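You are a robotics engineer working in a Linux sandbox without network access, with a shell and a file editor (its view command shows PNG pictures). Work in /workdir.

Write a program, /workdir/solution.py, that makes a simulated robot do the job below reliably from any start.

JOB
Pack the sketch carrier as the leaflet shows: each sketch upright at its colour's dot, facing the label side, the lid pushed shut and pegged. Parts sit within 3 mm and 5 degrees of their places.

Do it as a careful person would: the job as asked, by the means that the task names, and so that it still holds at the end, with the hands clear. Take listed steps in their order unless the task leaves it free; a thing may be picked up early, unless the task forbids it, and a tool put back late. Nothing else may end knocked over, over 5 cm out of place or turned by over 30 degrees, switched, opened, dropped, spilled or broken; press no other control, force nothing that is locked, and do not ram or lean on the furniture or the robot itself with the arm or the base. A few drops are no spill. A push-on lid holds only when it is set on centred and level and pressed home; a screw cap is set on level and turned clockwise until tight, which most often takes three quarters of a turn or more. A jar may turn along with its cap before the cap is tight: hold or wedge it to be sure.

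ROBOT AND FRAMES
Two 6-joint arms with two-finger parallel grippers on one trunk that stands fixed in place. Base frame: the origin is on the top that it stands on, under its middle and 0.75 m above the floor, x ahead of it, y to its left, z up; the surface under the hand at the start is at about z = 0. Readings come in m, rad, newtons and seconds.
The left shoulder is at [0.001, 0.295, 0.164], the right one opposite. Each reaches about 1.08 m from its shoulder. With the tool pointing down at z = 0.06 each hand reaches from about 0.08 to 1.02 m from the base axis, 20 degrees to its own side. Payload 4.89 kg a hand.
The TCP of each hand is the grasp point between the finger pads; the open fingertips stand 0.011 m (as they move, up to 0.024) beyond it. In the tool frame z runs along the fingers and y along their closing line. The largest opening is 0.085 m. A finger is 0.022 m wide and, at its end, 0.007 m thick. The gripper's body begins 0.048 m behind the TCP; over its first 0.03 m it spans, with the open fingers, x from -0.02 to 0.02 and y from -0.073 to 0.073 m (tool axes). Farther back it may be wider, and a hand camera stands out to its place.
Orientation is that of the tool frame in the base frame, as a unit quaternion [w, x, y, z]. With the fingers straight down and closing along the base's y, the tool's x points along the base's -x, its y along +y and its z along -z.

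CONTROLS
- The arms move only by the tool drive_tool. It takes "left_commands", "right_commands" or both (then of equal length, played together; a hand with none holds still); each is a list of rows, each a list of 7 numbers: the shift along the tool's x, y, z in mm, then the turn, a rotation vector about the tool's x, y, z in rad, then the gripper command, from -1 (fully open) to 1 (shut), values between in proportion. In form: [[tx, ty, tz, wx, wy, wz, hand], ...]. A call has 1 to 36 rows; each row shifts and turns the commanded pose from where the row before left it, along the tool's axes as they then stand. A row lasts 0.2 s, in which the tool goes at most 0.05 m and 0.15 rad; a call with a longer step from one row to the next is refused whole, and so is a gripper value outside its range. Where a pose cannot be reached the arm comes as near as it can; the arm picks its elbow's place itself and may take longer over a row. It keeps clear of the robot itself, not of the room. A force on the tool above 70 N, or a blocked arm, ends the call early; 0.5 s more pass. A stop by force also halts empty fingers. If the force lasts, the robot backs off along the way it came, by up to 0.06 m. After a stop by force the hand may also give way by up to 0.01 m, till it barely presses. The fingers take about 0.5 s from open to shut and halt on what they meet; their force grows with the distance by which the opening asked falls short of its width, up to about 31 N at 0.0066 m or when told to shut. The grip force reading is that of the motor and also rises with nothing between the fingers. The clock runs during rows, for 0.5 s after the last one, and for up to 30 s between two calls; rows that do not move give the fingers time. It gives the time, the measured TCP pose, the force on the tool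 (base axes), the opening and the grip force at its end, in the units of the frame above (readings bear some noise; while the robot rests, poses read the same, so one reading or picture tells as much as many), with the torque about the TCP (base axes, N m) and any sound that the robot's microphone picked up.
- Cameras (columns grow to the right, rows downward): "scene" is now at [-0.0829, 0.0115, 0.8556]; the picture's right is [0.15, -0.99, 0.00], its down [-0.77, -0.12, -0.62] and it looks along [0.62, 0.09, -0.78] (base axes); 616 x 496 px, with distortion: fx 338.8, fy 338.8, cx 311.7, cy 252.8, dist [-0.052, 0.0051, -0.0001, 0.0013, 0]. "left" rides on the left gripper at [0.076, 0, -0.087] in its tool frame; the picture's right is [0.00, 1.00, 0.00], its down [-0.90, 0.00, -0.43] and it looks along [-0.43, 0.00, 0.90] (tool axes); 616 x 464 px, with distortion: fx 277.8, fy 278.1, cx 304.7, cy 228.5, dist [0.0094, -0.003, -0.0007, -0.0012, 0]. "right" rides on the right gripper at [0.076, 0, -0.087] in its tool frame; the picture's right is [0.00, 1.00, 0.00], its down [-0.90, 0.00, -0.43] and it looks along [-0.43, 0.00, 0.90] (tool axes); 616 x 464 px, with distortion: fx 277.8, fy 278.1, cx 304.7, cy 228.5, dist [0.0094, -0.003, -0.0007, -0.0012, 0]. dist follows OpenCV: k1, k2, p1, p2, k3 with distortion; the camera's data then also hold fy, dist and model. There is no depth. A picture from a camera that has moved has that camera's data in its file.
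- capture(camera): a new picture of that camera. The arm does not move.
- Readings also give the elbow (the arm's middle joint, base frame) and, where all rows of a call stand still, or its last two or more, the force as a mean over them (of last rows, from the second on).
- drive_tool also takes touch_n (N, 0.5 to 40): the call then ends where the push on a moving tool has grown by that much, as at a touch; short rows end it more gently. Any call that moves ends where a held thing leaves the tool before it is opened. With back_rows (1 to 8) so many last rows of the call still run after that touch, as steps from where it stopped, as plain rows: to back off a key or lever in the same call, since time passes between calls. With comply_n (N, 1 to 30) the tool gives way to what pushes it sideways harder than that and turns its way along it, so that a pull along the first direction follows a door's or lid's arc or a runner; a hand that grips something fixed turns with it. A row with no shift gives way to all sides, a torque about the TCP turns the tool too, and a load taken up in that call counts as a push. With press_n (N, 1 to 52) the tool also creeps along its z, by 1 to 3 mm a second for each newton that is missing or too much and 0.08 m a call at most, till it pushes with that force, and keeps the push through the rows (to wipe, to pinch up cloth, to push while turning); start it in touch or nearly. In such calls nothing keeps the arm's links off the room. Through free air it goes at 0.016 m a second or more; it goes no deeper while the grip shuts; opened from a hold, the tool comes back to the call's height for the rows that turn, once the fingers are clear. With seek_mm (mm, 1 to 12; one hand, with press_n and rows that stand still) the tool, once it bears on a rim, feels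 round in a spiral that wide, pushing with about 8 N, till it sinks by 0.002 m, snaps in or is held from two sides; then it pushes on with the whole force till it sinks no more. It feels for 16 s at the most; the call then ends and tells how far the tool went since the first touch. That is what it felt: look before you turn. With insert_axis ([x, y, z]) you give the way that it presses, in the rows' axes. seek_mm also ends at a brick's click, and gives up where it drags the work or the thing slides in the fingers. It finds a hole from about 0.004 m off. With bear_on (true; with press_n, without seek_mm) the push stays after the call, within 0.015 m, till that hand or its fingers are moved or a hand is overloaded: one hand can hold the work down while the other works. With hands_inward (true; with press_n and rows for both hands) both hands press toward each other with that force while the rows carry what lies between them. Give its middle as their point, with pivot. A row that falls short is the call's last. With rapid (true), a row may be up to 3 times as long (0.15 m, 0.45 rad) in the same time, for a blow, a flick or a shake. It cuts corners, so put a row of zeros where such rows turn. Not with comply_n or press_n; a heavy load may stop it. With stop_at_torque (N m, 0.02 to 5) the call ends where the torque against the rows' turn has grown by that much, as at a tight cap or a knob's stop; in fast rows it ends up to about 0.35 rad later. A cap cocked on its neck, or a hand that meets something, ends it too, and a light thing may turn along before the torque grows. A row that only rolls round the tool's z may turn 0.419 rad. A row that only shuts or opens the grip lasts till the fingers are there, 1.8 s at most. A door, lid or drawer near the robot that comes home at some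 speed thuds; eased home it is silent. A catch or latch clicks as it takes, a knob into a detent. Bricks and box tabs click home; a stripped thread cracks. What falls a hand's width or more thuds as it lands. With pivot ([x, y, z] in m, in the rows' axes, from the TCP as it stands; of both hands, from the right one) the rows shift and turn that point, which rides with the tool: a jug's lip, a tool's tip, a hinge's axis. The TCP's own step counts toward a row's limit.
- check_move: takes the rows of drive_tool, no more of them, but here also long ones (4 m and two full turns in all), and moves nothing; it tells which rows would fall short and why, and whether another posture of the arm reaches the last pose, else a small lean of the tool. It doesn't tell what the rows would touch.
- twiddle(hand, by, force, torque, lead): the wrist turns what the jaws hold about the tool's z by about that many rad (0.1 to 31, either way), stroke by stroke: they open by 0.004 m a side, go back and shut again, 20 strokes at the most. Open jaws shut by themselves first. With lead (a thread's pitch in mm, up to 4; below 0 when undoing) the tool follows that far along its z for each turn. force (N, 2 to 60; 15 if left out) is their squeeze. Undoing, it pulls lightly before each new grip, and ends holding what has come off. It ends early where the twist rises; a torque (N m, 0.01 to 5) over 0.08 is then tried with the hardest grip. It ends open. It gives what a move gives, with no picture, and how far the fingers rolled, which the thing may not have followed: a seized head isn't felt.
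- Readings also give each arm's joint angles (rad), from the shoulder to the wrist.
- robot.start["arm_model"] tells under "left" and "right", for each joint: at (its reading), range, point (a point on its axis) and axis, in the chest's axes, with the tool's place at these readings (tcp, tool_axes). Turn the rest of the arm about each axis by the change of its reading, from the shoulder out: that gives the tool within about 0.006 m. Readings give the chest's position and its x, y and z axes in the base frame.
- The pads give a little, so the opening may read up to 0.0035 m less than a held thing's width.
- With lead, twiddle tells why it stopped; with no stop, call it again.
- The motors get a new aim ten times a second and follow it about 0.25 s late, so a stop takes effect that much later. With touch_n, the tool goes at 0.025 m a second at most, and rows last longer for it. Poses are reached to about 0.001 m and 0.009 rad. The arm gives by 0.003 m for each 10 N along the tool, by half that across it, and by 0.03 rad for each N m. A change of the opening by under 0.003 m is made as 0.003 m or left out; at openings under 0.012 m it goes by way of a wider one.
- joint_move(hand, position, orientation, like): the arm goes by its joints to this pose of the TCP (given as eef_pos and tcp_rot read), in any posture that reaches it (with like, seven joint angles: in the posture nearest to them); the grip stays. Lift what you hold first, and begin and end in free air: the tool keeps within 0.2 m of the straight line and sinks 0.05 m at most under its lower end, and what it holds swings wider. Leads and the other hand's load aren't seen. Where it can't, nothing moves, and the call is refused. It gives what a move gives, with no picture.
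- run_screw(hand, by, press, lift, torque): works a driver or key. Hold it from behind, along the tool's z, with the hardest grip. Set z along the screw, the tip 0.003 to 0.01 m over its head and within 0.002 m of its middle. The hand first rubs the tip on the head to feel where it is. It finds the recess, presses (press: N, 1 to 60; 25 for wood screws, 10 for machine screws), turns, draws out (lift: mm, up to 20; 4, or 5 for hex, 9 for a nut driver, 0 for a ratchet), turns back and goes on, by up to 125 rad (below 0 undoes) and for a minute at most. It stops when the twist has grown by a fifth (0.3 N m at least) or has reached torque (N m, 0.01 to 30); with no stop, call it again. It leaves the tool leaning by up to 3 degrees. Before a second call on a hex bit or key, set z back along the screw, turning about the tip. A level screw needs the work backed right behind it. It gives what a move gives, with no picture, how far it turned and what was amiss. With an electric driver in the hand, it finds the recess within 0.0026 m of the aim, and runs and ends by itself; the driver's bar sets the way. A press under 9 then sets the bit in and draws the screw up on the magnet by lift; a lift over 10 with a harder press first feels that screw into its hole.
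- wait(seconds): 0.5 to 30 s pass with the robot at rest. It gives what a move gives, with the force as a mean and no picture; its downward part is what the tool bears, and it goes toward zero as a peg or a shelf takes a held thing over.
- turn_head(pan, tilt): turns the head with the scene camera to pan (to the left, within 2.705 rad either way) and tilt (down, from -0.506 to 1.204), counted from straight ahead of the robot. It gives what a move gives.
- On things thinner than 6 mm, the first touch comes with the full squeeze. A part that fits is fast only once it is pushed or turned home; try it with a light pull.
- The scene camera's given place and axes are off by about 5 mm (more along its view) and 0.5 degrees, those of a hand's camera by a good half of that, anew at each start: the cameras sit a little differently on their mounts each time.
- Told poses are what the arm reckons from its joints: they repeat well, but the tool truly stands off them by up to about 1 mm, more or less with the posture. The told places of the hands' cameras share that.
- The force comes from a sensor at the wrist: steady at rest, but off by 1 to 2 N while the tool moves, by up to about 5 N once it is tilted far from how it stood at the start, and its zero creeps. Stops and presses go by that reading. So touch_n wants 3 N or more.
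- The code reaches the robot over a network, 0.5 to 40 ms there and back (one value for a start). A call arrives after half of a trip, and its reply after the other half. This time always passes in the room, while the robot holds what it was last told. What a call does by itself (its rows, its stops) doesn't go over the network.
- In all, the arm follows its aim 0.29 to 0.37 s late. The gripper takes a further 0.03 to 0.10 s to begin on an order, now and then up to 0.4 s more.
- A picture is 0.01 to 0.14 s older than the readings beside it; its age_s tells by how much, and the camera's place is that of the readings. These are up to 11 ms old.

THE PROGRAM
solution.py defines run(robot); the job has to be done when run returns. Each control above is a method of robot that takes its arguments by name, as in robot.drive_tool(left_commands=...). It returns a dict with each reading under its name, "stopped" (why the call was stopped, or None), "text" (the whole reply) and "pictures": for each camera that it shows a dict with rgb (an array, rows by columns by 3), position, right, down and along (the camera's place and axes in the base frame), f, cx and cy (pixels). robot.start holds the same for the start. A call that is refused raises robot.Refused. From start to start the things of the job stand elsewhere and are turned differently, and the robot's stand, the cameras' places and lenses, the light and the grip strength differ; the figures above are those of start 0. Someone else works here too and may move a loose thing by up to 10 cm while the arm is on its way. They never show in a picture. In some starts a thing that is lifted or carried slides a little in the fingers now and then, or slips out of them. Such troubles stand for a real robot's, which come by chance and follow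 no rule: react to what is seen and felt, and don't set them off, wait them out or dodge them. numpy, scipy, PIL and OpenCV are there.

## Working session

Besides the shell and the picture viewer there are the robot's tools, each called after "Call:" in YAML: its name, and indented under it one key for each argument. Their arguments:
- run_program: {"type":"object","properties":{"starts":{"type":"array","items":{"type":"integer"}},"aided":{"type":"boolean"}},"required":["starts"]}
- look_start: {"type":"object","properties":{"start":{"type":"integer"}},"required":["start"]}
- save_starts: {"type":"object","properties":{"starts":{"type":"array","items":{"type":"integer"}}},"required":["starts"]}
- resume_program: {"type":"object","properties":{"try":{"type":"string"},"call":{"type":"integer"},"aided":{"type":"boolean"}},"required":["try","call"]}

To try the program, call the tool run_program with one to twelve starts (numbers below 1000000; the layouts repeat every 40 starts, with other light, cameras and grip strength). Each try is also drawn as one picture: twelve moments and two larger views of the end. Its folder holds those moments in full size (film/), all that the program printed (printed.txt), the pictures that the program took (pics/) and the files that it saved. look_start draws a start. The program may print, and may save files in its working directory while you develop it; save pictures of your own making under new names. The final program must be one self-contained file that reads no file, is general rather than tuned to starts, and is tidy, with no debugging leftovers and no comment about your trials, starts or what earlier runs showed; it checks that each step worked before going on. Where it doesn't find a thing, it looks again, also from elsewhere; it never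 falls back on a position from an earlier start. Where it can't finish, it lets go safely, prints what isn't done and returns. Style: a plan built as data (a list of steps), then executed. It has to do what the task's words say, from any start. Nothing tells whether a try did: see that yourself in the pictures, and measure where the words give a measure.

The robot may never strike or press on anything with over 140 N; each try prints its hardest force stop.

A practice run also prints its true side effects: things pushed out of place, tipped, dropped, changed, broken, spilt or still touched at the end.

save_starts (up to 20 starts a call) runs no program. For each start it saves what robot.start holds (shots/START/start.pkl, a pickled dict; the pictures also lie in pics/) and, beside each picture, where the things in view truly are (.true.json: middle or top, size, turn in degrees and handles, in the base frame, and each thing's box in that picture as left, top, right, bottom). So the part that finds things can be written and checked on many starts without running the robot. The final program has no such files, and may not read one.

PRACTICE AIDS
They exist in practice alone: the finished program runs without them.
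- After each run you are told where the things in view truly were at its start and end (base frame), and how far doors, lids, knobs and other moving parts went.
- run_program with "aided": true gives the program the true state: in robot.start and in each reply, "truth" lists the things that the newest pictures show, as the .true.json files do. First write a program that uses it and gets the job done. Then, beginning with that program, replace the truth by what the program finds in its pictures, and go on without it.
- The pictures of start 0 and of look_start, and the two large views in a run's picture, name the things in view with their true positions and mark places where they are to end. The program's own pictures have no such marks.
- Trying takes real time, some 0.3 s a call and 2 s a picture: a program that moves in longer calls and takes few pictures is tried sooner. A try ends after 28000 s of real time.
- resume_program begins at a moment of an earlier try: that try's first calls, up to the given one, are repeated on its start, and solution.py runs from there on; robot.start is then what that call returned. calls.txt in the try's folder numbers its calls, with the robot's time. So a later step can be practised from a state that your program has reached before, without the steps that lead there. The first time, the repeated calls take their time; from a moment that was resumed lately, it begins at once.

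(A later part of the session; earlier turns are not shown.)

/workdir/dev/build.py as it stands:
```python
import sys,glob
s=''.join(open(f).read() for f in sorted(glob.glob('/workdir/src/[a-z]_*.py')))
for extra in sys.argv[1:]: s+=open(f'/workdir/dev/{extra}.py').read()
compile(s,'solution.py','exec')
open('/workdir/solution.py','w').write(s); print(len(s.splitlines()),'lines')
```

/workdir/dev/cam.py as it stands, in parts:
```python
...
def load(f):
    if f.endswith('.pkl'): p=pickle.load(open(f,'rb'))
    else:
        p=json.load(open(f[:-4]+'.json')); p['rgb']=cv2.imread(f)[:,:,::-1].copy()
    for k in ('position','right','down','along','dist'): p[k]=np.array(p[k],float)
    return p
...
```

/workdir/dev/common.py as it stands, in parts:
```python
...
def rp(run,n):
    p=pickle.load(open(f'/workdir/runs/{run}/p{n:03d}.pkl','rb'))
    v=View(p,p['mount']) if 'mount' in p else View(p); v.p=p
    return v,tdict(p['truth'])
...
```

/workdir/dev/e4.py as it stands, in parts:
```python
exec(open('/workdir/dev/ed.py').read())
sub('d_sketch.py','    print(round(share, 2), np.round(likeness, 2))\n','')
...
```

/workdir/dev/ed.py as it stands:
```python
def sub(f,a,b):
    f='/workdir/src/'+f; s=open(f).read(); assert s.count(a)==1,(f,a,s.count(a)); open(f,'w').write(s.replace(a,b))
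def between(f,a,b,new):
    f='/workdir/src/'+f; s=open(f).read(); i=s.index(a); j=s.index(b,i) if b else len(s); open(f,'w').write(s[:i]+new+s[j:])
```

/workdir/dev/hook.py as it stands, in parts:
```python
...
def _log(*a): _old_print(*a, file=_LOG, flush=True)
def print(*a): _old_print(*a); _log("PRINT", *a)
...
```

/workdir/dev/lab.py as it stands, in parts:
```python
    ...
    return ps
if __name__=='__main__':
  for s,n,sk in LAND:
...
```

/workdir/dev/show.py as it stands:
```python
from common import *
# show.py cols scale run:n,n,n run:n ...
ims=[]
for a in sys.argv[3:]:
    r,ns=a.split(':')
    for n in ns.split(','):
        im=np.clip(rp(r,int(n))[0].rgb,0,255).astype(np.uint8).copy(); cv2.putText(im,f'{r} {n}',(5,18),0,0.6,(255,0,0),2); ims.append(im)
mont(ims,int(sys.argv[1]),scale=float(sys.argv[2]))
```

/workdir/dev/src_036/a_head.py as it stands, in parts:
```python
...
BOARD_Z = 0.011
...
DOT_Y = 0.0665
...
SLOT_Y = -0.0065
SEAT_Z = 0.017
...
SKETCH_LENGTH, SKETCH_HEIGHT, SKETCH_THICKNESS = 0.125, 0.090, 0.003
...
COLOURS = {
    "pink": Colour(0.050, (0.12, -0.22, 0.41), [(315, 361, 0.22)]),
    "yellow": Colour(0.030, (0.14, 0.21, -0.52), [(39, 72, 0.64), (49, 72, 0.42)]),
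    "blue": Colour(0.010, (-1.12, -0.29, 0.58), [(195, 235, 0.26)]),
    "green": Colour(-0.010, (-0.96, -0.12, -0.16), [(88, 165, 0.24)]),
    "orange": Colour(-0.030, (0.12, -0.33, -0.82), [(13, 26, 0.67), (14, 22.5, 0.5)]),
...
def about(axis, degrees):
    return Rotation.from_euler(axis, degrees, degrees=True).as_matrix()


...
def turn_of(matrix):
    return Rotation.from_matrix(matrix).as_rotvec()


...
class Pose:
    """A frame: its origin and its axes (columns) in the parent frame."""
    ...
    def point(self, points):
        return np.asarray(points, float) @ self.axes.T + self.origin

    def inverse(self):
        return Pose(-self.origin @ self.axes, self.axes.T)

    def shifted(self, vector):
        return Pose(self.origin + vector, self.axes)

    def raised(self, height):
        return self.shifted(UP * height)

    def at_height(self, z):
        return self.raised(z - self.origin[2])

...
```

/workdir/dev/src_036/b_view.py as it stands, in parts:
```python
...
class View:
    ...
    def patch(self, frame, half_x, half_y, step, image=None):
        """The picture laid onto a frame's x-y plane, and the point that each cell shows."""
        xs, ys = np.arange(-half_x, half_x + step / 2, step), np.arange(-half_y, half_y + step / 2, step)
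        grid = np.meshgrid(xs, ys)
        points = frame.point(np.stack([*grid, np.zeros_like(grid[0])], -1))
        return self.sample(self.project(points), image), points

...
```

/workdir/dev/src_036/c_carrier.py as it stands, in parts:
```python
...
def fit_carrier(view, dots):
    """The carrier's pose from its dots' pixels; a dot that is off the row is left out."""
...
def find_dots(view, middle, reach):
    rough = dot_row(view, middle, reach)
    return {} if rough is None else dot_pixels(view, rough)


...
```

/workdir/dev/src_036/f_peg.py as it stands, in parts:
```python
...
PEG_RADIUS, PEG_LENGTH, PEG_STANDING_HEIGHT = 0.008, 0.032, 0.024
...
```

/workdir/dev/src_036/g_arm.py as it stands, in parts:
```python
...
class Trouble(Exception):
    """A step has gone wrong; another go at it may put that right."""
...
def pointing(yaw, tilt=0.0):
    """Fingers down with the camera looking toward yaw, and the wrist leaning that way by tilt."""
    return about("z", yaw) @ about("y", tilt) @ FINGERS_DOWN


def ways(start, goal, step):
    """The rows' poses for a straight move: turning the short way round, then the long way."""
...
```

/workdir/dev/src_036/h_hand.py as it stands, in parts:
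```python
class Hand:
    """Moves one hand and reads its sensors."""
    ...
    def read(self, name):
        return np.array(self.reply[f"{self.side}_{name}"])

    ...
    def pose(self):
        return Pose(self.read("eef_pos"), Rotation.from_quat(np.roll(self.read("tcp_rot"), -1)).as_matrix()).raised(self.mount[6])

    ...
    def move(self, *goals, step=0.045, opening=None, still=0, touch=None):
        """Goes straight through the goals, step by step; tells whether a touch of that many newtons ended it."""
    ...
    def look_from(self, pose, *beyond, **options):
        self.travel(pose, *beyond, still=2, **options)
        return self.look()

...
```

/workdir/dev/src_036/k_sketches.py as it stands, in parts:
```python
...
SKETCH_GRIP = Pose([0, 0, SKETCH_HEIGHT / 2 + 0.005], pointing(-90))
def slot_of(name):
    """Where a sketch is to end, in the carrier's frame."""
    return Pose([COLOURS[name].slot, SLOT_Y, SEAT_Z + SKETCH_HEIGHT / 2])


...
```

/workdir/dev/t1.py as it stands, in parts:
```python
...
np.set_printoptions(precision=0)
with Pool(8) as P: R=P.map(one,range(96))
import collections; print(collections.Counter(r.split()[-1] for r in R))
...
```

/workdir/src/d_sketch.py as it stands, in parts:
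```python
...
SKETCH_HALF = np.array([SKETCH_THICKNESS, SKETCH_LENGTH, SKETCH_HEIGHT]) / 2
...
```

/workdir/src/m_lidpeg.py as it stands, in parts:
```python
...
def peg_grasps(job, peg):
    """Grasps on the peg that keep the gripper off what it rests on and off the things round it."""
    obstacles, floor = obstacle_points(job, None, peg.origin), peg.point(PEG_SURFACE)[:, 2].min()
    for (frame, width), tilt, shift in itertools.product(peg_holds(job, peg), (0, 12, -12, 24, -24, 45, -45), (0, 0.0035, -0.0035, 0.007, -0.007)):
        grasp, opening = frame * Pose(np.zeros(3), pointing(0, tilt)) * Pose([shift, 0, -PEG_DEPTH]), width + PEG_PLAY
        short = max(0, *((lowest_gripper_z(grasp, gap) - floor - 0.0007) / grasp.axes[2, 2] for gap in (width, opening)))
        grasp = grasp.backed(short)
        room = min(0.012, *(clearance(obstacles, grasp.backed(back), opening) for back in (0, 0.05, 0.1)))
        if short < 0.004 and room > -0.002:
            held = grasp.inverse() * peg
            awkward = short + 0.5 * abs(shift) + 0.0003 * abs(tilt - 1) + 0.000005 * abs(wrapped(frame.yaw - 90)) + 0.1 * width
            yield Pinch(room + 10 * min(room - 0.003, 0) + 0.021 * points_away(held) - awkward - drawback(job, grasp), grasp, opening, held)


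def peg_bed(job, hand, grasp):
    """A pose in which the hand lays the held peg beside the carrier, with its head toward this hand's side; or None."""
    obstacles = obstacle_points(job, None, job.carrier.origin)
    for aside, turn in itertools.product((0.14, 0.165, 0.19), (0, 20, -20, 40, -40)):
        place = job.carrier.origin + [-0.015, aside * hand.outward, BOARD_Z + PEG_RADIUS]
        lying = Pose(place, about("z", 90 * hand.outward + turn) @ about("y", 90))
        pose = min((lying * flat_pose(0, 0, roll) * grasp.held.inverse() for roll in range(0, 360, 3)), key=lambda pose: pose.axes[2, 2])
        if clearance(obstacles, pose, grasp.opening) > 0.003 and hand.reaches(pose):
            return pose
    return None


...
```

```bash
cd /workdir; cat > dev/e1.py <<'E'
exec(open('dev/ed.py').read())
sub('m_lidpeg.py','''with its head toward this hand's side; or None."""''','''with its head away from it; or None."""''')
sub('m_lidpeg.py','''itertools.product((0.14, 0.165, 0.19), (0, 20, -20, 40, -40)):
        place = job.carrier.origin + [-0.015, aside * hand.outward, BOARD_Z + PEG_RADIUS]
        lying = Pose(place, about("z", 90 * hand.outward + turn) @ about("y", 90))''','''itertools.product((0.14 * hand.outward, 0.19, -0.18), (0, 20, -20)):
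        place = job.carrier.origin + [-0.015, aside, BOARD_Z + PEG_RADIUS]
        lying = Pose(place, about("z", 90 * np.sign(aside) + turn) @ about("y", 90))''')
sub('m_lidpeg.py','0.021 * points_away','0.028 * points_away')
E
python3 dev/e1.py; cd dev; sed -i 's/range(96)/range(30)/; s/Pool(8)/Pool(2)/' t1.py; time python3 t1.py | cut -c1-150 | head -32
```

```text
Counter({'ok1': 23, 'ok0': 6, 'GRASP': 1})
23 c[575. -99.] rel [  94. -176.] head 113 | r m10.0 o26 bed [-15. 190.] 90 | l m21.7 o26 ok1
8 c[475. -99.] rel [103.  48.] head -68 | r m-11.5 o42 bed [-15. 190.] 90 | l m21.7 o26 ok1
23 c[575. -99.] rel [ 163. -158.] head 36 | r m6.5 o26 bed [-15. 190.] 90 | l m21.7 o26 ok1
23 c[575. -99.] rel [162. -40.] head -146 | r m8.3 o26 bed [-15. 190.] 90 | l m21.7 o26 ok1
21 c[475. -49.] rel [ 178. -161.] head 39 | r m7.1 o26 bed [-15. 190.] 90 | l m21.7 o26 ok1
13 c[575.  51.] rel [ 136. -111.] head -161 | r m9.7 o26 bed [ -15. -140.] -90 | r m19.8 o26 ok1
8 c[475. -99.] rel [123. -90.] head 175 | r m7.9 o26 bed [-15. 190.] 90 | l m21.7 o26 ok1
21 c[475. -49.] rel [119.   9.] head 133 | r m-7.8 o42 bed [-15. 190.] 90 | l m21.7 o26 ok1
6 c[525.   1.] rel [144.   7.] head 78 | r m8.1 o42 bed [-15. 190.] 90 | l m21.7 o26 ok1
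21 c[475. -49.] rel [ 165. -144.] head 5 | r m8.2 o26 bed [-15. 190.] 90 | l m21.7 o26 ok1
1 c[575.  51.] rel [ 144. -173.] head -127 | r m-50.1 o26 bed [ -15. -140.] -90 | r m19.8 o26 ok1
2 c[475.   1.] rel [153.  26.] head 51 | r m7.4 o42 bed [-15. 190.] 90 | l m21.7 o26 ok1
27 c[525.  51.] rel [ 121. -169.] head 26 | r m6.6 o42 bed [-15. 190.] 90 | l m21.7 o26 ok1
10 c[575.   1.] rel [ 98. -96.] head 44 | r m0.5 o42 bed [-15. 190.] 90 | l m21.7 o26 ok1
24 c[575.  51.] rel [ 115. -160.] head 169 | r m9.7 o26 bed [-15. 190.] 90 | l m21.7 o26 ok1
12 c[525.   1.] rel [ 115. -166.] head -68 | r m10.0 o26 bed [ -15. -140.] -90 | r m19.8 o26 ok1
24 c[575.  51.] rel [101. -55.] head -33 | r m-11.6 o26 bed [ -15. -140.] -90 | r m19.8 o26 ok1
5 c[525.   1.] rel [ 154. -159.] head 47 | r m5.5 o26 bed [-15. 190.] 90 | l m21.7 o26 ok1
0 c[525.   1.] rel [ 102. -153.] head 55 | r m9.9 o26 bed [-15. 190.] 90 | l m21.7 o26 ok1
6 c[525.   1.] rel [142. -58.] head 23 | r m4.2 o26 bed [ -15. -140.] -90 | r m19.8 o26 ok1
10 c[575.   1.] rel [109. -92.] head -179 | r m-5.0 o42 bed [-15. 190.] 90 | l m21.7 o26 ok1
24 c[575.  51.] rel [96. -9.] head 113 NO GRASP
0 c[525.   1.] rel [ 101. -102.] head 155 | r m-5.3 o26 bed [-15. 190.] 90 | l m21.7 o26 ok1
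13 c[575.  51.] rel [ 159. -172.] head -162 | r m-5.3 o42 bed [-15. 190.] 90 | l m21.7 o26 ok1
real	1m37.246s
user	2m58.466s
sys	0m0.303s
```

```bash
cd /workdir; cat > dev/exp_late.py <<'E'

def _carry_and_drop(h, goals, steps, j):
    poses = [h.aim]
    for g, s in zip(goals, steps):
        poses += next(ways(poses[-1], g, s))
    n = len(poses) - 1 - j
    poses += [poses[-1]] * 5
    rows = []
    for i, (a, b) in enumerate(zip(poses, poses[1:])):
        r = a.inverse() * b
        rows.append([*(1000 * r.origin), *turn_of(r.axes), 1.0 if i < n else 0.75])
    h.reply = h.robot.drive_tool(**{f"{h.side}_commands": np.array(rows, float).tolist()})
    h.aim, h.opening, h.picked_at = h.pose, 0.02, None
    return j
_old_take = take_standing
SEED = 0; _DROPPED = set(); _RNG = []; SURVEY = True
def take_standing(job, name):
    if not _RNG:
        _RNG.append(np.random.default_rng(int(abs(job.left.mount[0]) * 1e9) + SEED))
        _DROPPED.update(list(COLOURS)[:_RNG[0].integers(0, 6)])
    if name in _DROPPED: return _old_take(job, name)
    old = Hand.lift
    def lift(h, *a):
        _DROPPED.add(name)
        hover = job.carrier * slot_of(name).shifted([0, -0.010, 0.128]) * SKETCH_GRIP
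        _log("DROP", name, _carry_and_drop(h, [h.aim.at_height(0.24), hover], [0.025, 0.045], _RNG[0].choice([-3, -1, -1, 0, 0, 1])))
        h.move(h.aim.raised(0.04))
        if SURVEY:
            pickle.dump((job.faces, {k: (v.origin, v.axes) for k, v in job.stands.items()}, job.carrier.origin, job.carrier.axes), open(f"state_{name}.pkl", "wb"))
            for x, yaw in [(-0.09, -90), (-0.03, -90), (0.03, -90), (0.09, -90)]:
                h.look_from(job.carrier * Pose([x, -0.01, 0.27], pointing(yaw)), opening=0.015)
            _log("LANDED", name, {k: v for k, v in _T.get(name, {}).items() if k not in ("name", "box")})
        raise Trouble("injected drop")
    Hand.lift = lift
    try: return _old_take(job, name)
    finally: Hand.lift = old
GOES, ROUNDS = 2, 1
PLAN = [s for s in PLAN if "lid" not in s.what]
_oc = carry_out
_DEAD = []
def carry_out(job, step):
    if _DEAD: return False
    ok = _oc(job, step); _log("RESULT", step.what, ok)
    if not ok: _DEAD.append(1)
    return ok
E
python3 dev/build.py hook exp_late
```

```text
2075 lines
```

Call:
run_program:
  starts: [1,2,3,5,6,8,10,12,13,21]
  aided: true

```text
start 1: the program ran to its end; ended at 189 s after 176 calls; force stops 0; side effects: none; picture: runs/037_start1/film.png
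truly, at the start (base frame, m): pink sea sketch middle [0.611, -0.17, 0.056], turned 90.0 degrees; yellow sea sketch middle [0.501, 0.405, 0.056], turned 90.0 degrees; blue sea sketch middle [0.501, -0.17, 0.056], turned 90.0 degrees; green sea sketch middle [0.611, 0.405, 0.056], turned 90.0 degrees; orange sea sketch middle [0.721, -0.17, 0.056], turned 90.0 degrees; purple sea sketch middle [0.721, 0.405, 0.056], turned 90.0 degrees; sliding lid middle [0.657, 0.242, 0.023], turned 12.0 degrees; locking peg middle [0.662, -0.047, 0.027], turned -44.0 degrees; sketch carrier middle [0.565, 0.056, 0.065], turned 90.0 degrees; sketch carrier leaflet middle [0.319, 0.184, 0.133], turned 91.0 degrees; sketch carrier work board middle [0.6, 0.1, 0.015], turned 90.0 degrees
truly, at the end (base frame, m): pink sea sketch middle [0.632, 0.042, 0.123], turned 127.0 degrees; yellow sea sketch middle [0.551, 0.055, 0.06], turned -11.0 degrees; blue sea sketch middle [0.501, -0.17, 0.056], turned 90.0 degrees; green sea sketch middle [0.611, 0.405, 0.056], turned 90.0 degrees; orange sea sketch middle [0.721, -0.17, 0.056], turned 90.0 degrees; purple sea sketch middle [0.721, 0.405, 0.056], turned 90.0 degrees; sliding lid middle [0.657, 0.242, 0.023], turned 12.0 degrees; sketch carrier leaflet middle [0.319, 0.184, 0.133], turned 91.0 degrees
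pack the pink sketch: injected drop
pack the yellow sketch: injected drop
pack the yellow sketch: it slipped out of the left hand
Not done: pack the yellow sketch; pack the blue sketch; pack the green sketch; pack the orange sketch; pack the purple sketch; take the hands away

start 2: the program ran to its end; ended at 283 s after 263 calls; force stops 0; side effects: none; picture: runs/037_start2/film.png
truly, at the start (base frame, m): pink sea sketch middle [0.511, -0.22, 0.056], turned 90.0 degrees; yellow sea sketch middle [0.401, 0.355, 0.056], turned 90.0 degrees; blue sea sketch middle [0.401, -0.22, 0.056], turned 90.0 degrees; green sea sketch middle [0.511, 0.355, 0.056], turned 90.0 degrees; orange sea sketch middle [0.621, -0.22, 0.056], turned 90.0 degrees; purple sea sketch middle [0.621, 0.355, 0.056], turned 90.0 degrees; sliding lid middle [0.588, 0.186, 0.023], turned 90.0 degrees; locking peg middle [0.589, -0.125, 0.027], turned 112.0 degrees; sketch carrier middle [0.465, 0.006, 0.065], turned 90.0 degrees; sketch carrier work board middle [0.5, 0.05, 0.015], turned 90.0 degrees; sketch carrier leaflet middle [0.189, 0.066, 0.133], turned 84.0 degrees
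truly, at the end (base frame, m): pink sea sketch middle [0.518, -0.001, 0.062], turned 90.0 degrees; yellow sea sketch middle [0.465, -0.009, 0.12], turned 67.0 degrees; blue sea sketch middle [0.447, -0.011, 0.12], turned 58.0 degrees; green sea sketch middle [0.435, -0.009, 0.118], turned 58.0 degrees; orange sea sketch middle [0.477, 0.004, 0.12], turned 80.0 degrees; purple sea sketch middle [0.621, 0.355, 0.056], turned 90.0 degrees; sliding lid middle [0.588, 0.186, 0.023], turned 90.0 degrees; locking peg middle [0.589, -0.125, 0.027], turned 112.0 degrees; sketch carrier leaflet middle [0.189, 0.066, 0.133], turned 84.0 degrees
pack the yellow sketch: injected drop
pack the blue sketch: injected drop
pack the green sketch: injected drop
pack the orange sketch: injected drop
pack the orange sketch: it slipped out of the left hand
Not done: pack the orange sketch; pack the purple sketch; take the hands away

start 3: the program ran to its end; ended at 270 s after 231 calls; force stops 0; side effects: none; picture: runs/037_start3/film.png
truly, at the start (base frame, m): pink sea sketch middle [0.561, -0.22, 0.056], turned 90.0 degrees; yellow sea sketch middle [0.451, 0.355, 0.056], turned 90.0 degrees; blue sea sketch middle [0.451, -0.22, 0.056], turned 90.0 degrees; green sea sketch middle [0.561, 0.355, 0.056], turned 90.0 degrees; orange sea sketch middle [0.671, -0.22, 0.056], turned 90.0 degrees; purple sea sketch middle [0.671, 0.355, 0.056], turned 90.0 degrees; sliding lid middle [0.638, 0.186, 0.023], turned 90.0 degrees; locking peg middle [0.653, -0.124, 0.027], turned 125.0 degrees; sketch carrier middle [0.515, 0.006, 0.065], turned 90.0 degrees; sketch carrier work board middle [0.55, 0.05, 0.015], turned 90.0 degrees; sketch carrier leaflet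 middle [0.245, -0.01, 0.133], turned 94.0 degrees
truly, at the end (base frame, m): pink sea sketch middle [0.574, 0.0, 0.062], turned 92.0 degrees; yellow sea sketch middle [0.554, -0.001, 0.062], turned 92.0 degrees; blue sea sketch middle [0.534, -0.002, 0.062], turned 92.0 degrees; green sea sketch middle [0.514, -0.001, 0.062], turned 92.0 degrees; orange sea sketch middle [0.494, -0.003, 0.062], turned 92.0 degrees; purple sea sketch middle [0.475, -0.011, 0.127], turned 93.0 degrees; sliding lid middle [0.638, 0.186, 0.023], turned 90.0 degrees; locking peg middle [0.653, -0.124, 0.027], turned 125.0 degrees
pack the purple sketch: injected drop
The carrier is packed, shut and pegged.

start 5: the program ran to its end; ended at 201 s after 187 calls; force stops 0; side effects: none; picture: runs/037_start5/film.png
truly, at the start (base frame, m): pink sea sketch middle [0.561, -0.22, 0.056], turned 90.0 degrees; yellow sea sketch middle [0.451, 0.355, 0.056], turned 90.0 degrees; blue sea sketch middle [0.451, -0.22, 0.056], turned 90.0 degrees; green sea sketch middle [0.561, 0.355, 0.056], turned 90.0 degrees; orange sea sketch middle [0.671, -0.22, 0.056], turned 90.0 degrees; purple sea sketch middle [0.671, 0.355, 0.056], turned 90.0 degrees; sliding lid middle [0.638, 0.186, 0.023], turned 90.0 degrees; locking peg middle [0.627, -0.118, 0.027], turned 137.0 degrees; sketch carrier middle [0.515, 0.006, 0.065], turned 90.0 degrees; sketch carrier work board middle [0.55, 0.05, 0.015], turned 90.0 degrees; sketch carrier leaflet middle [0.225, -0.001, 0.133], turned 96.0 degrees
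truly, at the end (base frame, m): pink sea sketch middle [0.564, -0.005, 0.127], turned 90.0 degrees; yellow sea sketch middle [0.517, 0.006, 0.018], turned 174.0 degrees; blue sea sketch middle [0.451, -0.22, 0.056], turned 90.0 degrees; green sea sketch middle [0.561, 0.355, 0.056], turned 90.0 degrees; orange sea sketch middle [0.671, -0.22, 0.056], turned 90.0 degrees; purple sea sketch middle [0.671, 0.355, 0.056], turned 90.0 degrees; sliding lid middle [0.638, 0.186, 0.023], turned 90.0 degrees; locking peg middle [0.627, -0.118, 0.027], turned 137.0 degrees
pack the pink sketch: injected drop
pack the yellow sketch: injected drop
pack the yellow sketch: it doesn't show
Not done: pack the yellow sketch; pack the blue sketch; pack the green sketch; pack the orange sketch; pack the purple sketch; take the hands away

start 6: the program ran to its end; ended at 340 s after 282 calls; force stops 0; side effects: none; picture: runs/037_start6/film.png
truly, at the start (base frame, m): pink sea sketch middle [0.561, -0.22, 0.056], turned 90.0 degrees; yellow sea sketch middle [0.451, 0.355, 0.056], turned 90.0 degrees; blue sea sketch middle [0.451, -0.22, 0.056], turned 90.0 degrees; green sea sketch middle [0.561, 0.355, 0.056], turned 90.0 degrees; orange sea sketch middle [0.671, -0.22, 0.056], turned 90.0 degrees; purple sea sketch middle [0.671, 0.355, 0.056], turned 90.0 degrees; sliding lid middle [0.673, 0.2, 0.023], turned 2.0 degrees; locking peg middle [0.618, -0.034, 0.027], turned -103.0 degrees; sketch carrier middle [0.515, 0.006, 0.065], turned 90.0 degrees; sketch carrier work board middle [0.55, 0.05, 0.015], turned 90.0 degrees; sketch carrier leaflet middle [0.216, 0.048, 0.133], turned 85.0 degrees
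truly, at the end (base frame, m): pink sea sketch middle [0.575, -0.001, 0.062], turned 92.0 degrees; yellow sea sketch middle [0.556, -0.002, 0.062], turned 92.0 degrees; blue sea sketch middle [0.536, -0.003, 0.062], turned 92.0 degrees; green sea sketch middle [0.516, -0.003, 0.062], turned 92.0 degrees; orange sea sketch middle [0.496, -0.003, 0.062], turned 92.0 degrees; purple sea sketch middle [0.515, 0.006, 0.126], turned 84.0 degrees; sliding lid middle [0.673, 0.2, 0.023], turned 2.0 degrees; sketch carrier leaflet middle [0.216, 0.048, 0.133], turned 85.0 degrees
pack the purple sketch: injected drop
pack the purple sketch: it doesn't show
Not done: pack the purple sketch; take the hands away

start 8: the program ran to its end; ended at 371 s after 309 calls; force stops 0; side effects: carrier squall is still touched; carrier sunset is still touched; picture: runs/037_start8/film.png
truly, at the start (base frame, m): pink sea sketch middle [0.511, -0.32, 0.056], turned 90.0 degrees; yellow sea sketch middle [0.401, 0.255, 0.056], turned 90.0 degrees; blue sea sketch middle [0.401, -0.32, 0.056], turned 90.0 degrees; green sea sketch middle [0.511, 0.255, 0.056], turned 90.0 degrees; orange sea sketch middle [0.621, -0.32, 0.056], turned 90.0 degrees; purple sea sketch middle [0.621, 0.255, 0.056], turned 90.0 degrees; sliding lid middle [0.588, 0.086, 0.023], turned 90.0 degrees; locking peg middle [0.67, -0.159, 0.016], turned -56.0 degrees; sketch carrier leaflet middle [0.186, -0.064, 0.133], turned 88.0 degrees; sketch carrier middle [0.465, -0.094, 0.065], turned 90.0 degrees; sketch carrier work board middle [0.5, -0.05, 0.015], turned 90.0 degrees
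truly, at the end (base frame, m): pink sea sketch middle [0.521, -0.101, 0.062], turned 91.0 degrees; yellow sea sketch middle [0.502, -0.102, 0.062], turned 91.0 degrees; blue sea sketch middle [0.482, -0.102, 0.062], turned 91.0 degrees; green sea sketch middle [0.441, -0.106, 0.185], turned 91.0 degrees; orange sea sketch middle [0.444, -0.101, 0.185], turned 91.0 degrees; purple sea sketch middle [0.621, 0.255, 0.056], turned 90.0 degrees; sliding lid middle [0.588, 0.086, 0.023], turned 90.0 degrees; locking peg middle [0.67, -0.159, 0.016], turned -56.0 degrees; sketch carrier middle [0.472, -0.095, 0.065], turned 91.0 degrees; sketch carrier work board middle [0.5, -0.05, 0.015], turned 90.0 degrees; sketch carrier leaflet middle [0.21, -0.059, 0.133], turned 93.0 degrees
pack the green sketch: injected drop
pack the orange sketch: injected drop
pack the orange sketch: it doesn't go into its slot
Not done: pack the orange sketch; pack the purple sketch; take the hands away

start 10: the program ran to its end; ended at 255 s after 212 calls; force stops 0; side effects: none; picture: runs/037_start10/film.png
truly, at the start (base frame, m): pink sea sketch middle [0.611, -0.22, 0.056], turned 90.0 degrees; yellow sea sketch middle [0.501, 0.355, 0.056], turned 90.0 degrees; blue sea sketch middle [0.501, -0.22, 0.056], turned 90.0 degrees; green sea sketch middle [0.611, 0.355, 0.056], turned 90.0 degrees; orange sea sketch middle [0.721, -0.22, 0.056], turned 90.0 degrees; purple sea sketch middle [0.721, 0.355, 0.056], turned 90.0 degrees; sliding lid middle [0.733, 0.111, 0.023], turned -90.0 degrees; locking peg middle [0.705, -0.026, 0.027], turned -162.0 degrees; sketch carrier middle [0.565, 0.006, 0.065], turned 90.0 degrees; sketch carrier work board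 middle [0.6, 0.05, 0.015], turned 90.0 degrees; sketch carrier leaflet middle [0.289, 0.025, 0.133], turned 92.0 degrees
truly, at the end (base frame, m): yellow sea sketch middle [0.595, 0.001, 0.062], turned 90.0 degrees; blue sea sketch middle [0.581, -0.012, 0.118], turned 120.0 degrees; green sea sketch middle [0.611, 0.355, 0.056], turned 90.0 degrees; orange sea sketch middle [0.721, -0.22, 0.056], turned 90.0 degrees; purple sea sketch middle [0.721, 0.355, 0.056], turned 90.0 degrees; sliding lid middle [0.733, 0.111, 0.023], turned -90.0 degrees; sketch carrier leaflet middle [0.289, 0.025, 0.133], turned 92.0 degrees
pack the yellow sketch: injected drop
pack the blue sketch: injected drop
pack the blue sketch: it doesn't tip up
Not done: pack the blue sketch; pack the green sketch; pack the orange sketch; pack the purple sketch; take the hands away

start 12: the program ran to its end; ended at 334 s after 274 calls; force stops 0; side effects: none; picture: runs/037_start12/film.png
truly, at the start (base frame, m): pink sea sketch middle [0.561, -0.22, 0.056], turned 90.0 degrees; yellow sea sketch middle [0.451, 0.355, 0.056], turned 90.0 degrees; blue sea sketch middle [0.451, -0.22, 0.056], turned 90.0 degrees; green sea sketch middle [0.561, 0.355, 0.056], turned 90.0 degrees; orange sea sketch middle [0.671, -0.22, 0.056], turned 90.0 degrees; purple sea sketch middle [0.671, 0.355, 0.056], turned 90.0 degrees; sliding lid middle [0.604, 0.195, 0.023], turned 176.0 degrees; locking peg middle [0.687, -0.084, 0.027], turned 171.0 degrees; sketch carrier middle [0.515, 0.006, 0.065], turned 90.0 degrees; sketch carrier work board middle [0.55, 0.05, 0.015], turned 90.0 degrees; sketch carrier leaflet middle [0.226, 0.073, 0.133], turned 82.0 degrees
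truly, at the end (base frame, m): pink sea sketch middle [0.572, 0.0, 0.062], turned 91.0 degrees; yellow sea sketch middle [0.552, -0.001, 0.062], turned 92.0 degrees; blue sea sketch middle [0.532, -0.002, 0.062], turned 91.0 degrees; green sea sketch middle [0.512, -0.003, 0.062], turned 91.0 degrees; orange sea sketch middle [0.493, -0.003, 0.062], turned 92.0 degrees; purple sea sketch middle [0.46, -0.011, 0.079], turned -178.0 degrees; sliding lid middle [0.604, 0.195, 0.023], turned 176.0 degrees; sketch carrier leaflet middle [0.226, 0.073, 0.133], turned 82.0 degrees
pack the purple sketch: injected drop
pack the purple sketch: it doesn't show
Not done: pack the purple sketch; take the hands away

start 13: the program ran to its end; ended at 381 s after 308 calls; force stops 0; side effects: none; picture: runs/037_start13/film.png
truly, at the start (base frame, m): pink sea sketch middle [0.611, -0.17, 0.056], turned 90.0 degrees; yellow sea sketch middle [0.501, 0.405, 0.056], turned 90.0 degrees; blue sea sketch middle [0.501, -0.17, 0.056], turned 90.0 degrees; green sea sketch middle [0.611, 0.405, 0.056], turned 90.0 degrees; orange sea sketch middle [0.721, -0.17, 0.056], turned 90.0 degrees; purple sea sketch middle [0.721, 0.405, 0.056], turned 90.0 degrees; sliding lid middle [0.692, 0.25, 0.023], turned 176.0 degrees; locking peg middle [0.694, -0.076, 0.027], turned -45.0 degrees; sketch carrier middle [0.565, 0.056, 0.065], turned 90.0 degrees; sketch carrier work board middle [0.6, 0.1, 0.015], turned 90.0 degrees; sketch carrier leaflet middle [0.307, -0.025, 0.133], turned 90.0 degrees
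truly, at the end (base frame, m): pink sea sketch middle [0.627, 0.049, 0.062], turned 92.0 degrees; yellow sea sketch middle [0.606, 0.05, 0.062], turned 92.0 degrees; blue sea sketch middle [0.587, 0.048, 0.062], turned 92.0 degrees; green sea sketch middle [0.567, 0.048, 0.062], turned 92.0 degrees; orange sea sketch middle [0.547, 0.047, 0.062], turned 92.0 degrees; purple sea sketch middle [0.527, 0.038, 0.127], turned 92.0 degrees; sliding lid middle [0.692, 0.25, 0.023], turned 177.0 degrees; locking peg middle [0.694, -0.076, 0.027], turned -45.0 degrees; sketch carrier leaflet middle [0.307, -0.025, 0.133], turned 90.0 degrees
pack the orange sketch: injected drop
pack the purple sketch: injected drop
The carrier is packed, shut and pegged.

start 21: the program ran to its end; ended at 324 s after 257 calls; force stops 0; side effects: none; picture: runs/037_start21/film.png
truly, at the start (base frame, m): pink sea sketch middle [0.511, -0.27, 0.056], turned 90.0 degrees; yellow sea sketch middle [0.401, 0.305, 0.056], turned 90.0 degrees; blue sea sketch middle [0.401, -0.27, 0.056], turned 90.0 degrees; green sea sketch middle [0.511, 0.305, 0.056], turned 90.0 degrees; orange sea sketch middle [0.621, -0.27, 0.056], turned 90.0 degrees; purple sea sketch middle [0.621, 0.305, 0.056], turned 90.0 degrees; sliding lid middle [0.588, 0.136, 0.023], turned 90.0 degrees; locking peg middle [0.541, -0.182, 0.027], turned -162.0 degrees; sketch carrier middle [0.465, -0.044, 0.065], turned 90.0 degrees; sketch carrier work board middle [0.5, 0.0, 0.015], turned 90.0 degrees; sketch carrier leaflet middle [0.195, 0.099, 0.133], turned 91.0 degrees
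truly, at the end (base frame, m): pink sea sketch middle [0.52, -0.05, 0.062], turned 90.0 degrees; yellow sea sketch middle [0.5, -0.052, 0.062], turned 90.0 degrees; blue sea sketch middle [0.481, -0.052, 0.062], turned 90.0 degrees; green sea sketch middle [0.43, -0.053, 0.072], turned -180.0 degrees; orange sea sketch middle [0.622, -0.27, 0.056], turned 90.0 degrees; purple sea sketch middle [0.623, 0.305, 0.056], turned 90.0 degrees; sliding lid middle [0.589, 0.136, 0.023], turned 90.0 degrees; locking peg middle [0.542, -0.182, 0.027], turned -162.0 degrees; sketch carrier leaflet middle [0.225, 0.095, 0.133], turned 86.0 degrees
pack the green sketch: injected drop
pack the green sketch: it doesn't show
Not done: pack the green sketch; pack the orange sketch; pack the purple sketch; take the hands away
```

```bash
cd /workdir; for r in runs/037_*; do echo $r; grep -E "^DROP|^LANDED|RESULT pack.*False|edge_shows" $r/log.txt | sed -n '/DROP/,$p' | tr '\n' ' ' | sed 's/DROP/\n DROP/g' | cut -c1-330; echo; done
```

```text
runs/037_start1

 DROP pink -1 LANDED pink {'centre': [0.616, 0.041, 0.127], 'size': [0.125, 0.003, 0.09], 'yaw': 90.0, 'tilt': 47, 'foot_top_z': [0.051, 0.204]}       edge_shows True 
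 DROP yellow 0 LANDED yellow {'centre': [0.605, 0.059, 0.076], 'size': [0.125, 0.003, 0.09], 'yaw': -3.0, 'tilt': 90, 'foot_top_z': [0.017, 0.136]}       edge_shows False RESULT pack the yellow sketch False 

runs/037_start10

 DROP yellow 0 LANDED yellow {'centre': [0.595, 0.001, 0.062], 'size': [0.125, 0.003, 0.09], 'yaw': 90.0, 'tilt': 0, 'foot_top_z': [0.017, 0.107]}       edge_shows True 
 DROP blue 0 LANDED blue {'centre': [0.587, -0.008, 0.118], 'size': [0.125, 0.003, 0.09], 'yaw': 121.0, 'tilt': 88, 'foot_top_z': [0.107, 0.128]}       edge_shows False RESULT pack the blue sketch False 

runs/037_start12

 DROP purple 0 LANDED purple {'centre': [0.46, -0.011, 0.079], 'size': [0.125, 0.003, 0.09], 'yaw': -178.0, 'tilt': 90, 'foot_top_z': [0.017, 0.141]}       edge_shows False RESULT pack the purple sketch False 

runs/037_start13

 DROP orange 0 LANDED orange {'centre': [0.546, 0.041, 0.127], 'size': [0.125, 0.003, 0.09], 'yaw': 96.0, 'tilt': 44, 'foot_top_z': [0.051, 0.202]}       edge_shows False       edge_shows True 
 DROP purple -1 LANDED purple {'centre': [0.527, 0.038, 0.127], 'size': [0.125, 0.003, 0.09], 'yaw': 92.0, 'tilt': 46, 'foot_top_z': [0.051, 0.203]}       edge_shows True 

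runs/037_start2

 DROP yellow 0 LANDED yellow {'centre': [0.497, -0.007, 0.127], 'size': [0.125, 0.003, 0.09], 'yaw': 89.0, 'tilt': 44, 'foot_top_z': [0.051, 0.203]}       edge_shows True 
 DROP blue -3 LANDED blue {'centre': [0.477, -0.01, 0.127], 'size': [0.125, 0.003, 0.09], 'yaw': 90.0, 'tilt': 47, 'foot_top_z': [0.051, 0.204]}       edge_shows True 
 DROP green -1 LANDED green {'centre': [0.456, -0.007, 0.127], 'size': [0.125, 0.003, 0.09], 'yaw': 90.0, 'tilt': 43, 'foot_top_z': [0.051, 0.203]}       edge_shows True 
 DROP orange -1 LANDED orange {'centre': [0.457, 0.002, 0.124], 'size': [0.125, 0.003, 0.09], 'yaw': 72.0, 'tilt': 68, 'foot_top_z': [0.09, 0.157]}       edge_shows False RESULT pack the orange sketch False 

runs/037_start21

 DROP green 0 LANDED green {'centre': [0.429, -0.053, 0.072], 'size': [0.125, 0.003, 0.09], 'yaw': -179.0, 'tilt': 90, 'foot_top_z': [0.017, 0.127]}       edge_shows False RESULT pack the green sketch False 

runs/037_start3

 DROP purple -3 LANDED purple {'centre': [0.475, -0.011, 0.127], 'size': [0.125, 0.003, 0.09], 'yaw': 93.0, 'tilt': 46, 'foot_top_z': [0.051, 0.203]}       edge_shows True 

runs/037_start5

 DROP pink 0 LANDED pink {'centre': [0.564, -0.005, 0.127], 'size': [0.125, 0.003, 0.09], 'yaw': 90.0, 'tilt': 42, 'foot_top_z': [0.052, 0.202]}       edge_shows True 
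 DROP yellow 0 LANDED yellow {'centre': [0.517, 0.006, 0.018], 'size': [0.125, 0.003, 0.09], 'yaw': 174.0, 'tilt': 90, 'foot_top_z': [0.017, 0.02]}       edge_shows False RESULT pack the yellow sketch False 

runs/037_start6

 DROP purple 1 LANDED purple {'centre': [0.515, 0.006, 0.126], 'size': [0.125, 0.003, 0.09], 'yaw': 84.0, 'tilt': 38, 'foot_top_z': [0.055, 0.197]}       edge_shows False RESULT pack the purple sketch False 

runs/037_start8

 DROP green -1 LANDED green {'centre': [0.46, -0.111, 0.127], 'size': [0.125, 0.003, 0.09], 'yaw': 91.0, 'tilt': 47, 'foot_top_z': [0.051, 0.204]}       edge_shows True 
 DROP orange -1 LANDED orange {'centre': [0.446, -0.108, 0.126], 'size': [0.125, 0.003, 0.09], 'yaw': 73.0, 'tilt': 50, 'foot_top_z': [0.058, 0.194]}       edge_shows False RESULT pack the orange sketch False 
```

```bash
cd /workdir/dev; for r in 3 12 21 6; do grep -B14 LANDED ../runs/037_start$r/log.txt | grep PIC | awk '{printf "%s,",$2}'; echo; done; A=$(for r in 3 12 21 6; do echo -n "037_start$r:"; grep -B14 LANDED ../runs/037_start$r/log.txt | grep PIC | tail -4 | awk '{printf "%s%s",s,$2; s=","}'; echo -n " "; done); python3 show.py 4 0.7 $A
```

```text
42,43,44,45,
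42,43,44,45,
32,33,34,35,
43,44,45,46,
```

View /workdir/dev/m.png

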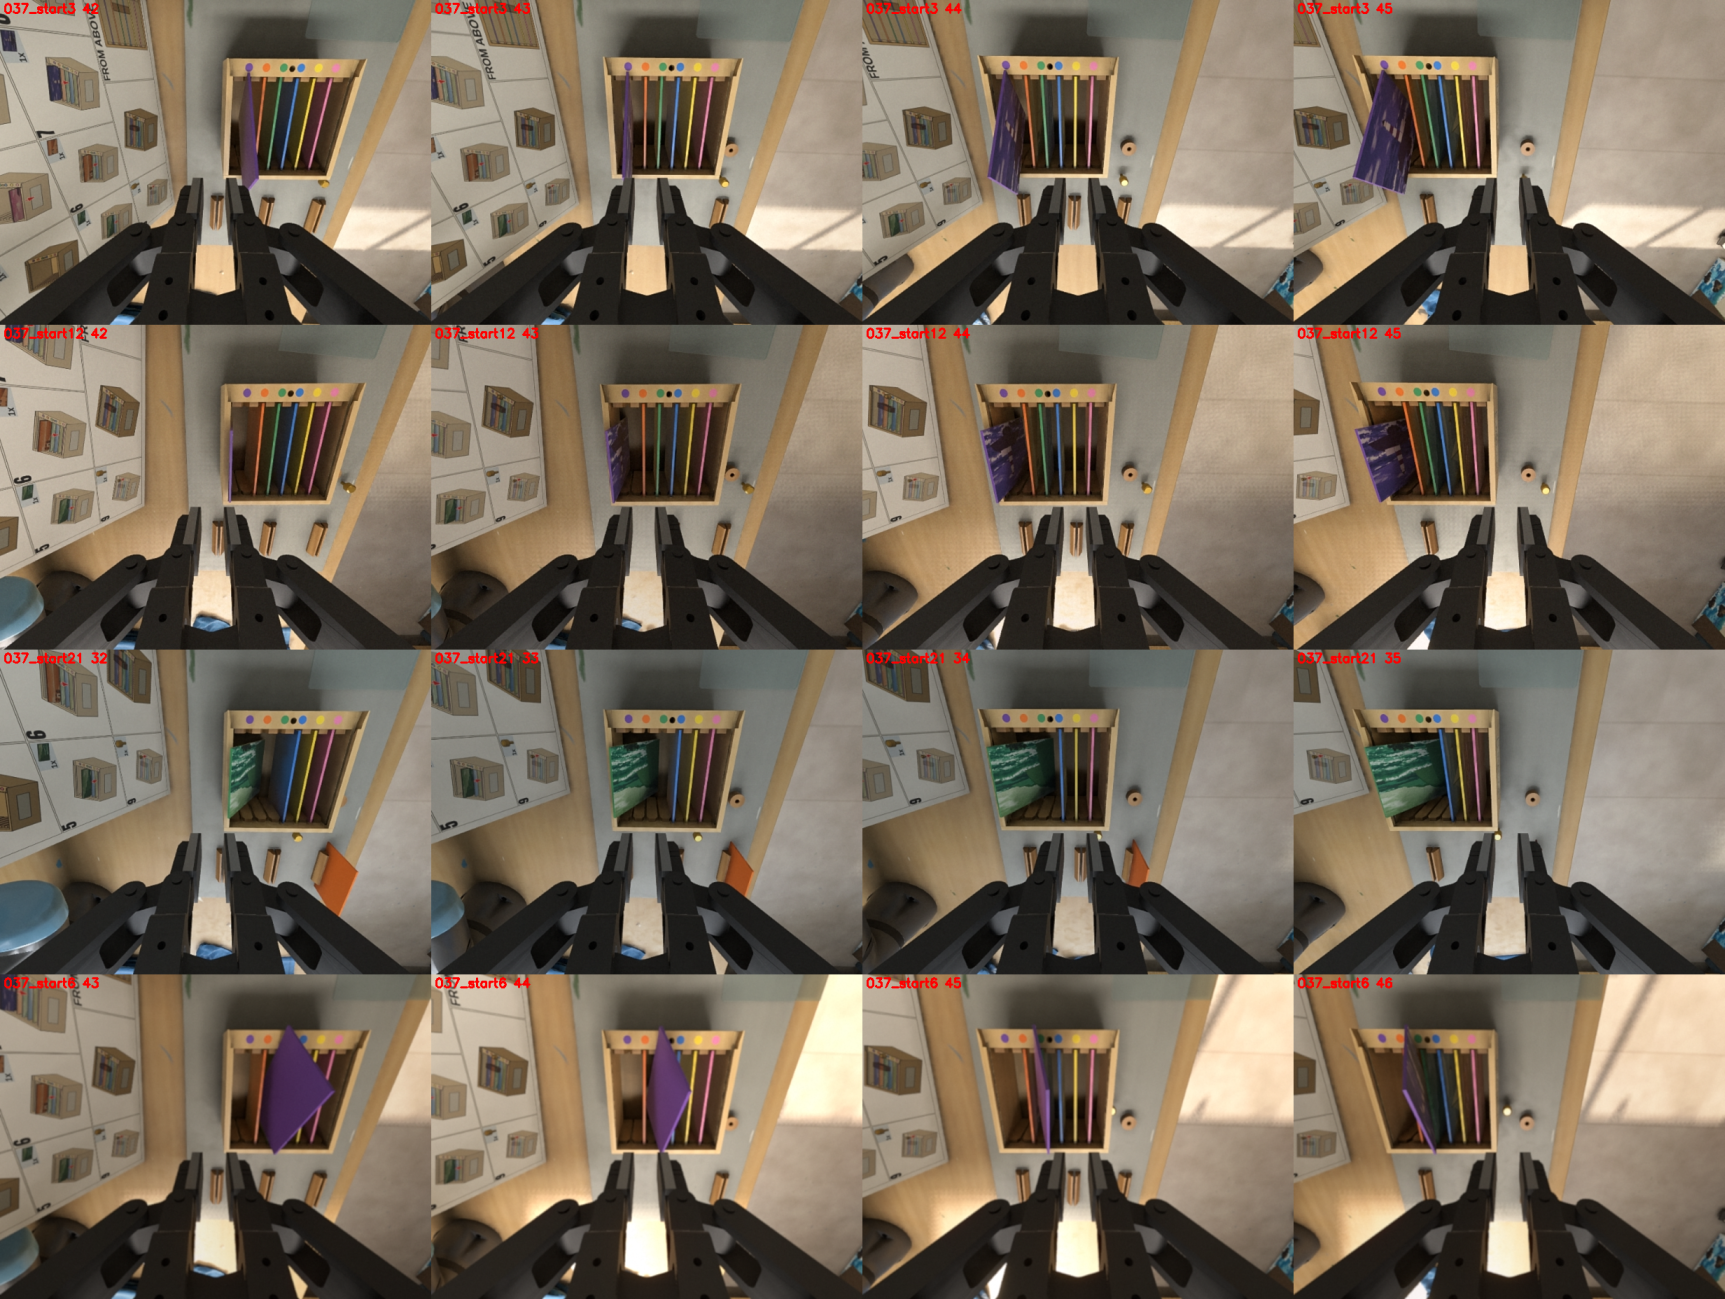

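```bash
cd /workdir/dev; cat > late.py <<'E'
from common import *
import re
def cases(pat='037'):
  for f in sorted(glob.glob(f'/workdir/runs/{pat}_*/log.txt')):
    run=f.split('/')[-2]; pics=[]
    for l in open(f):
        if l.startswith('   PIC'): pics.append(int(l.split()[1]))
        if l.startswith('LANDED'):
            name=l.split()[1]; faces,stands,co,ca=pickle.load(open(f'/workdir/runs/{run}/state_{name}.pkl','rb'))
            yield run,name,pics[-4:],faces,Pose(co,ca),eval(l.split(' ',2)[2])
def score(view, sketch):
    image = view.patch(sketch * Pose([0, 0.015, SKETCH_HALF[2]]), 0.006, 0.035, 0.0005)[0]
    left, middle, right = (image[:, first:first + 9] for first in (0, 8, 16))
    contrast = np.linalg.norm(middle - np.linspace(left, right, 21), axis=3).min(0)
    return np.percentile(contrast.max(1),20)
if __name__=='__main__':
  pos=[];neg=[]
  for run,name,pics,faces,c,t in cases():
    for n in pics:
        v,T=rp(run,n); c=fit_carrier(v,find_dots(v,c.point([0,DOT_Y,0]),0.09)) or c
        clean=all(abs(T[k]['centre'][2]-0.062)<0.002 for k in list(COLOURS)[:list(COLOURS).index(name)] if k in T)
        for k in list(COLOURS)[:list(COLOURS).index(name)+1]:
            if k not in T: continue
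            s=c*Pose([COLOURS[k].slot, SLOT_Y, SEAT_Z + SKETCH_HEIGHT / 2]); d=round((v.pose.origin[0]-s.origin[0])*50)*20
            ok=np.linalg.norm(np.array(T[k]['centre'])-s.origin)<0.004
            if ok and (clean and (t['centre'][2]<0.1)): pos.append((d,score(v,s),run,n,k))
            if not ok: neg.append((d,score(v,s),run,n,k))
  for d in range(-140,141,20):
    p=sorted(x[1:] for x in pos if x[0]==d); q=sorted((x[1:] for x in neg if x[0]==d),reverse=True)
    print(d,'pos',[(round(x[0]),x[3][0]) for x in p[:6]],'neg',[(round(x[0]),x[3][0]) for x in q[:5]])
E
python3 late.py
```

```text
-140 pos [(177, 'p'), (184, 'p'), (199, 'p')] neg [(2, 'p'), (2, 'p'), (1, 'p'), (1, 'p')]
-120 pos [(149, 'y'), (190, 'y'), (204, 'y')] neg [(5, 'y'), (5, 'y'), (3, 'y'), (3, 'y'), (2, 'y')]
-100 pos [(114, 'b'), (148, 'b')] neg [(4, 'b'), (3, 'b'), (2, 'b'), (2, 'b')]
-80 pos [(116, 'g'), (163, 'p'), (164, 'p'), (193, 'p')] neg [(9, 'g'), (5, 'g'), (3, 'p'), (2, 'p'), (2, 'g')]
-60 pos [(145, 'y'), (146, 'o'), (175, 'y'), (177, 'y')] neg [(15, 'o'), (4, 'y'), (4, 'y'), (3, 'o'), (3, 'y')]
-40 pos [(112, 'b'), (129, 'b')] neg [(8, 'p'), (7, 'p'), (5, 'b'), (4, 'p'), (4, 'b')]
-20 pos [(84, 'g'), (161, 'p'), (161, 'p'), (176, 'p')] neg [(20, 'g'), (20, 'g'), (7, 'p'), (6, 'p'), (6, 'p')]
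0 pos [(137, 'o'), (177, 'y'), (177, 'y'), (216, 'y')] neg [(82, 'y'), (57, 'y'), (48, 'y'), (12, 'o'), (5, 'y')]
20 pos [(123, 'b'), (147, 'b')] neg [(22, 'p'), (16, 'b'), (15, 'p'), (15, 'b'), (4, 'p')]
40 pos [(101, 'g'), (164, 'p'), (165, 'p'), (196, 'p')] neg [(14, 'g'), (9, 'p'), (9, 'g'), (6, 'p'), (6, 'p')]
60 pos [(109, 'y'), (158, 'o'), (202, 'y'), (224, 'y')] neg [(6, 'o'), (6, 'y'), (5, 'y'), (5, 'y'), (5, 'y')]
80 pos [(129, 'b'), (146, 'b')] neg [(13, 'b'), (11, 'b'), (8, 'p'), (7, 'p'), (3, 'p')]
100 pos [(117, 'g')] neg [(7, 'g'), (6, 'g'), (2, 'g'), (2, 'g'), (2, 'g')]
120 pos [(159, 'o')] neg [(3, 'o'), (3, 'o'), (3, 'o')]
140 pos [] neg [(6, 'p'), (4, 'p'), (3, 'p'), (2, 'p')]
```

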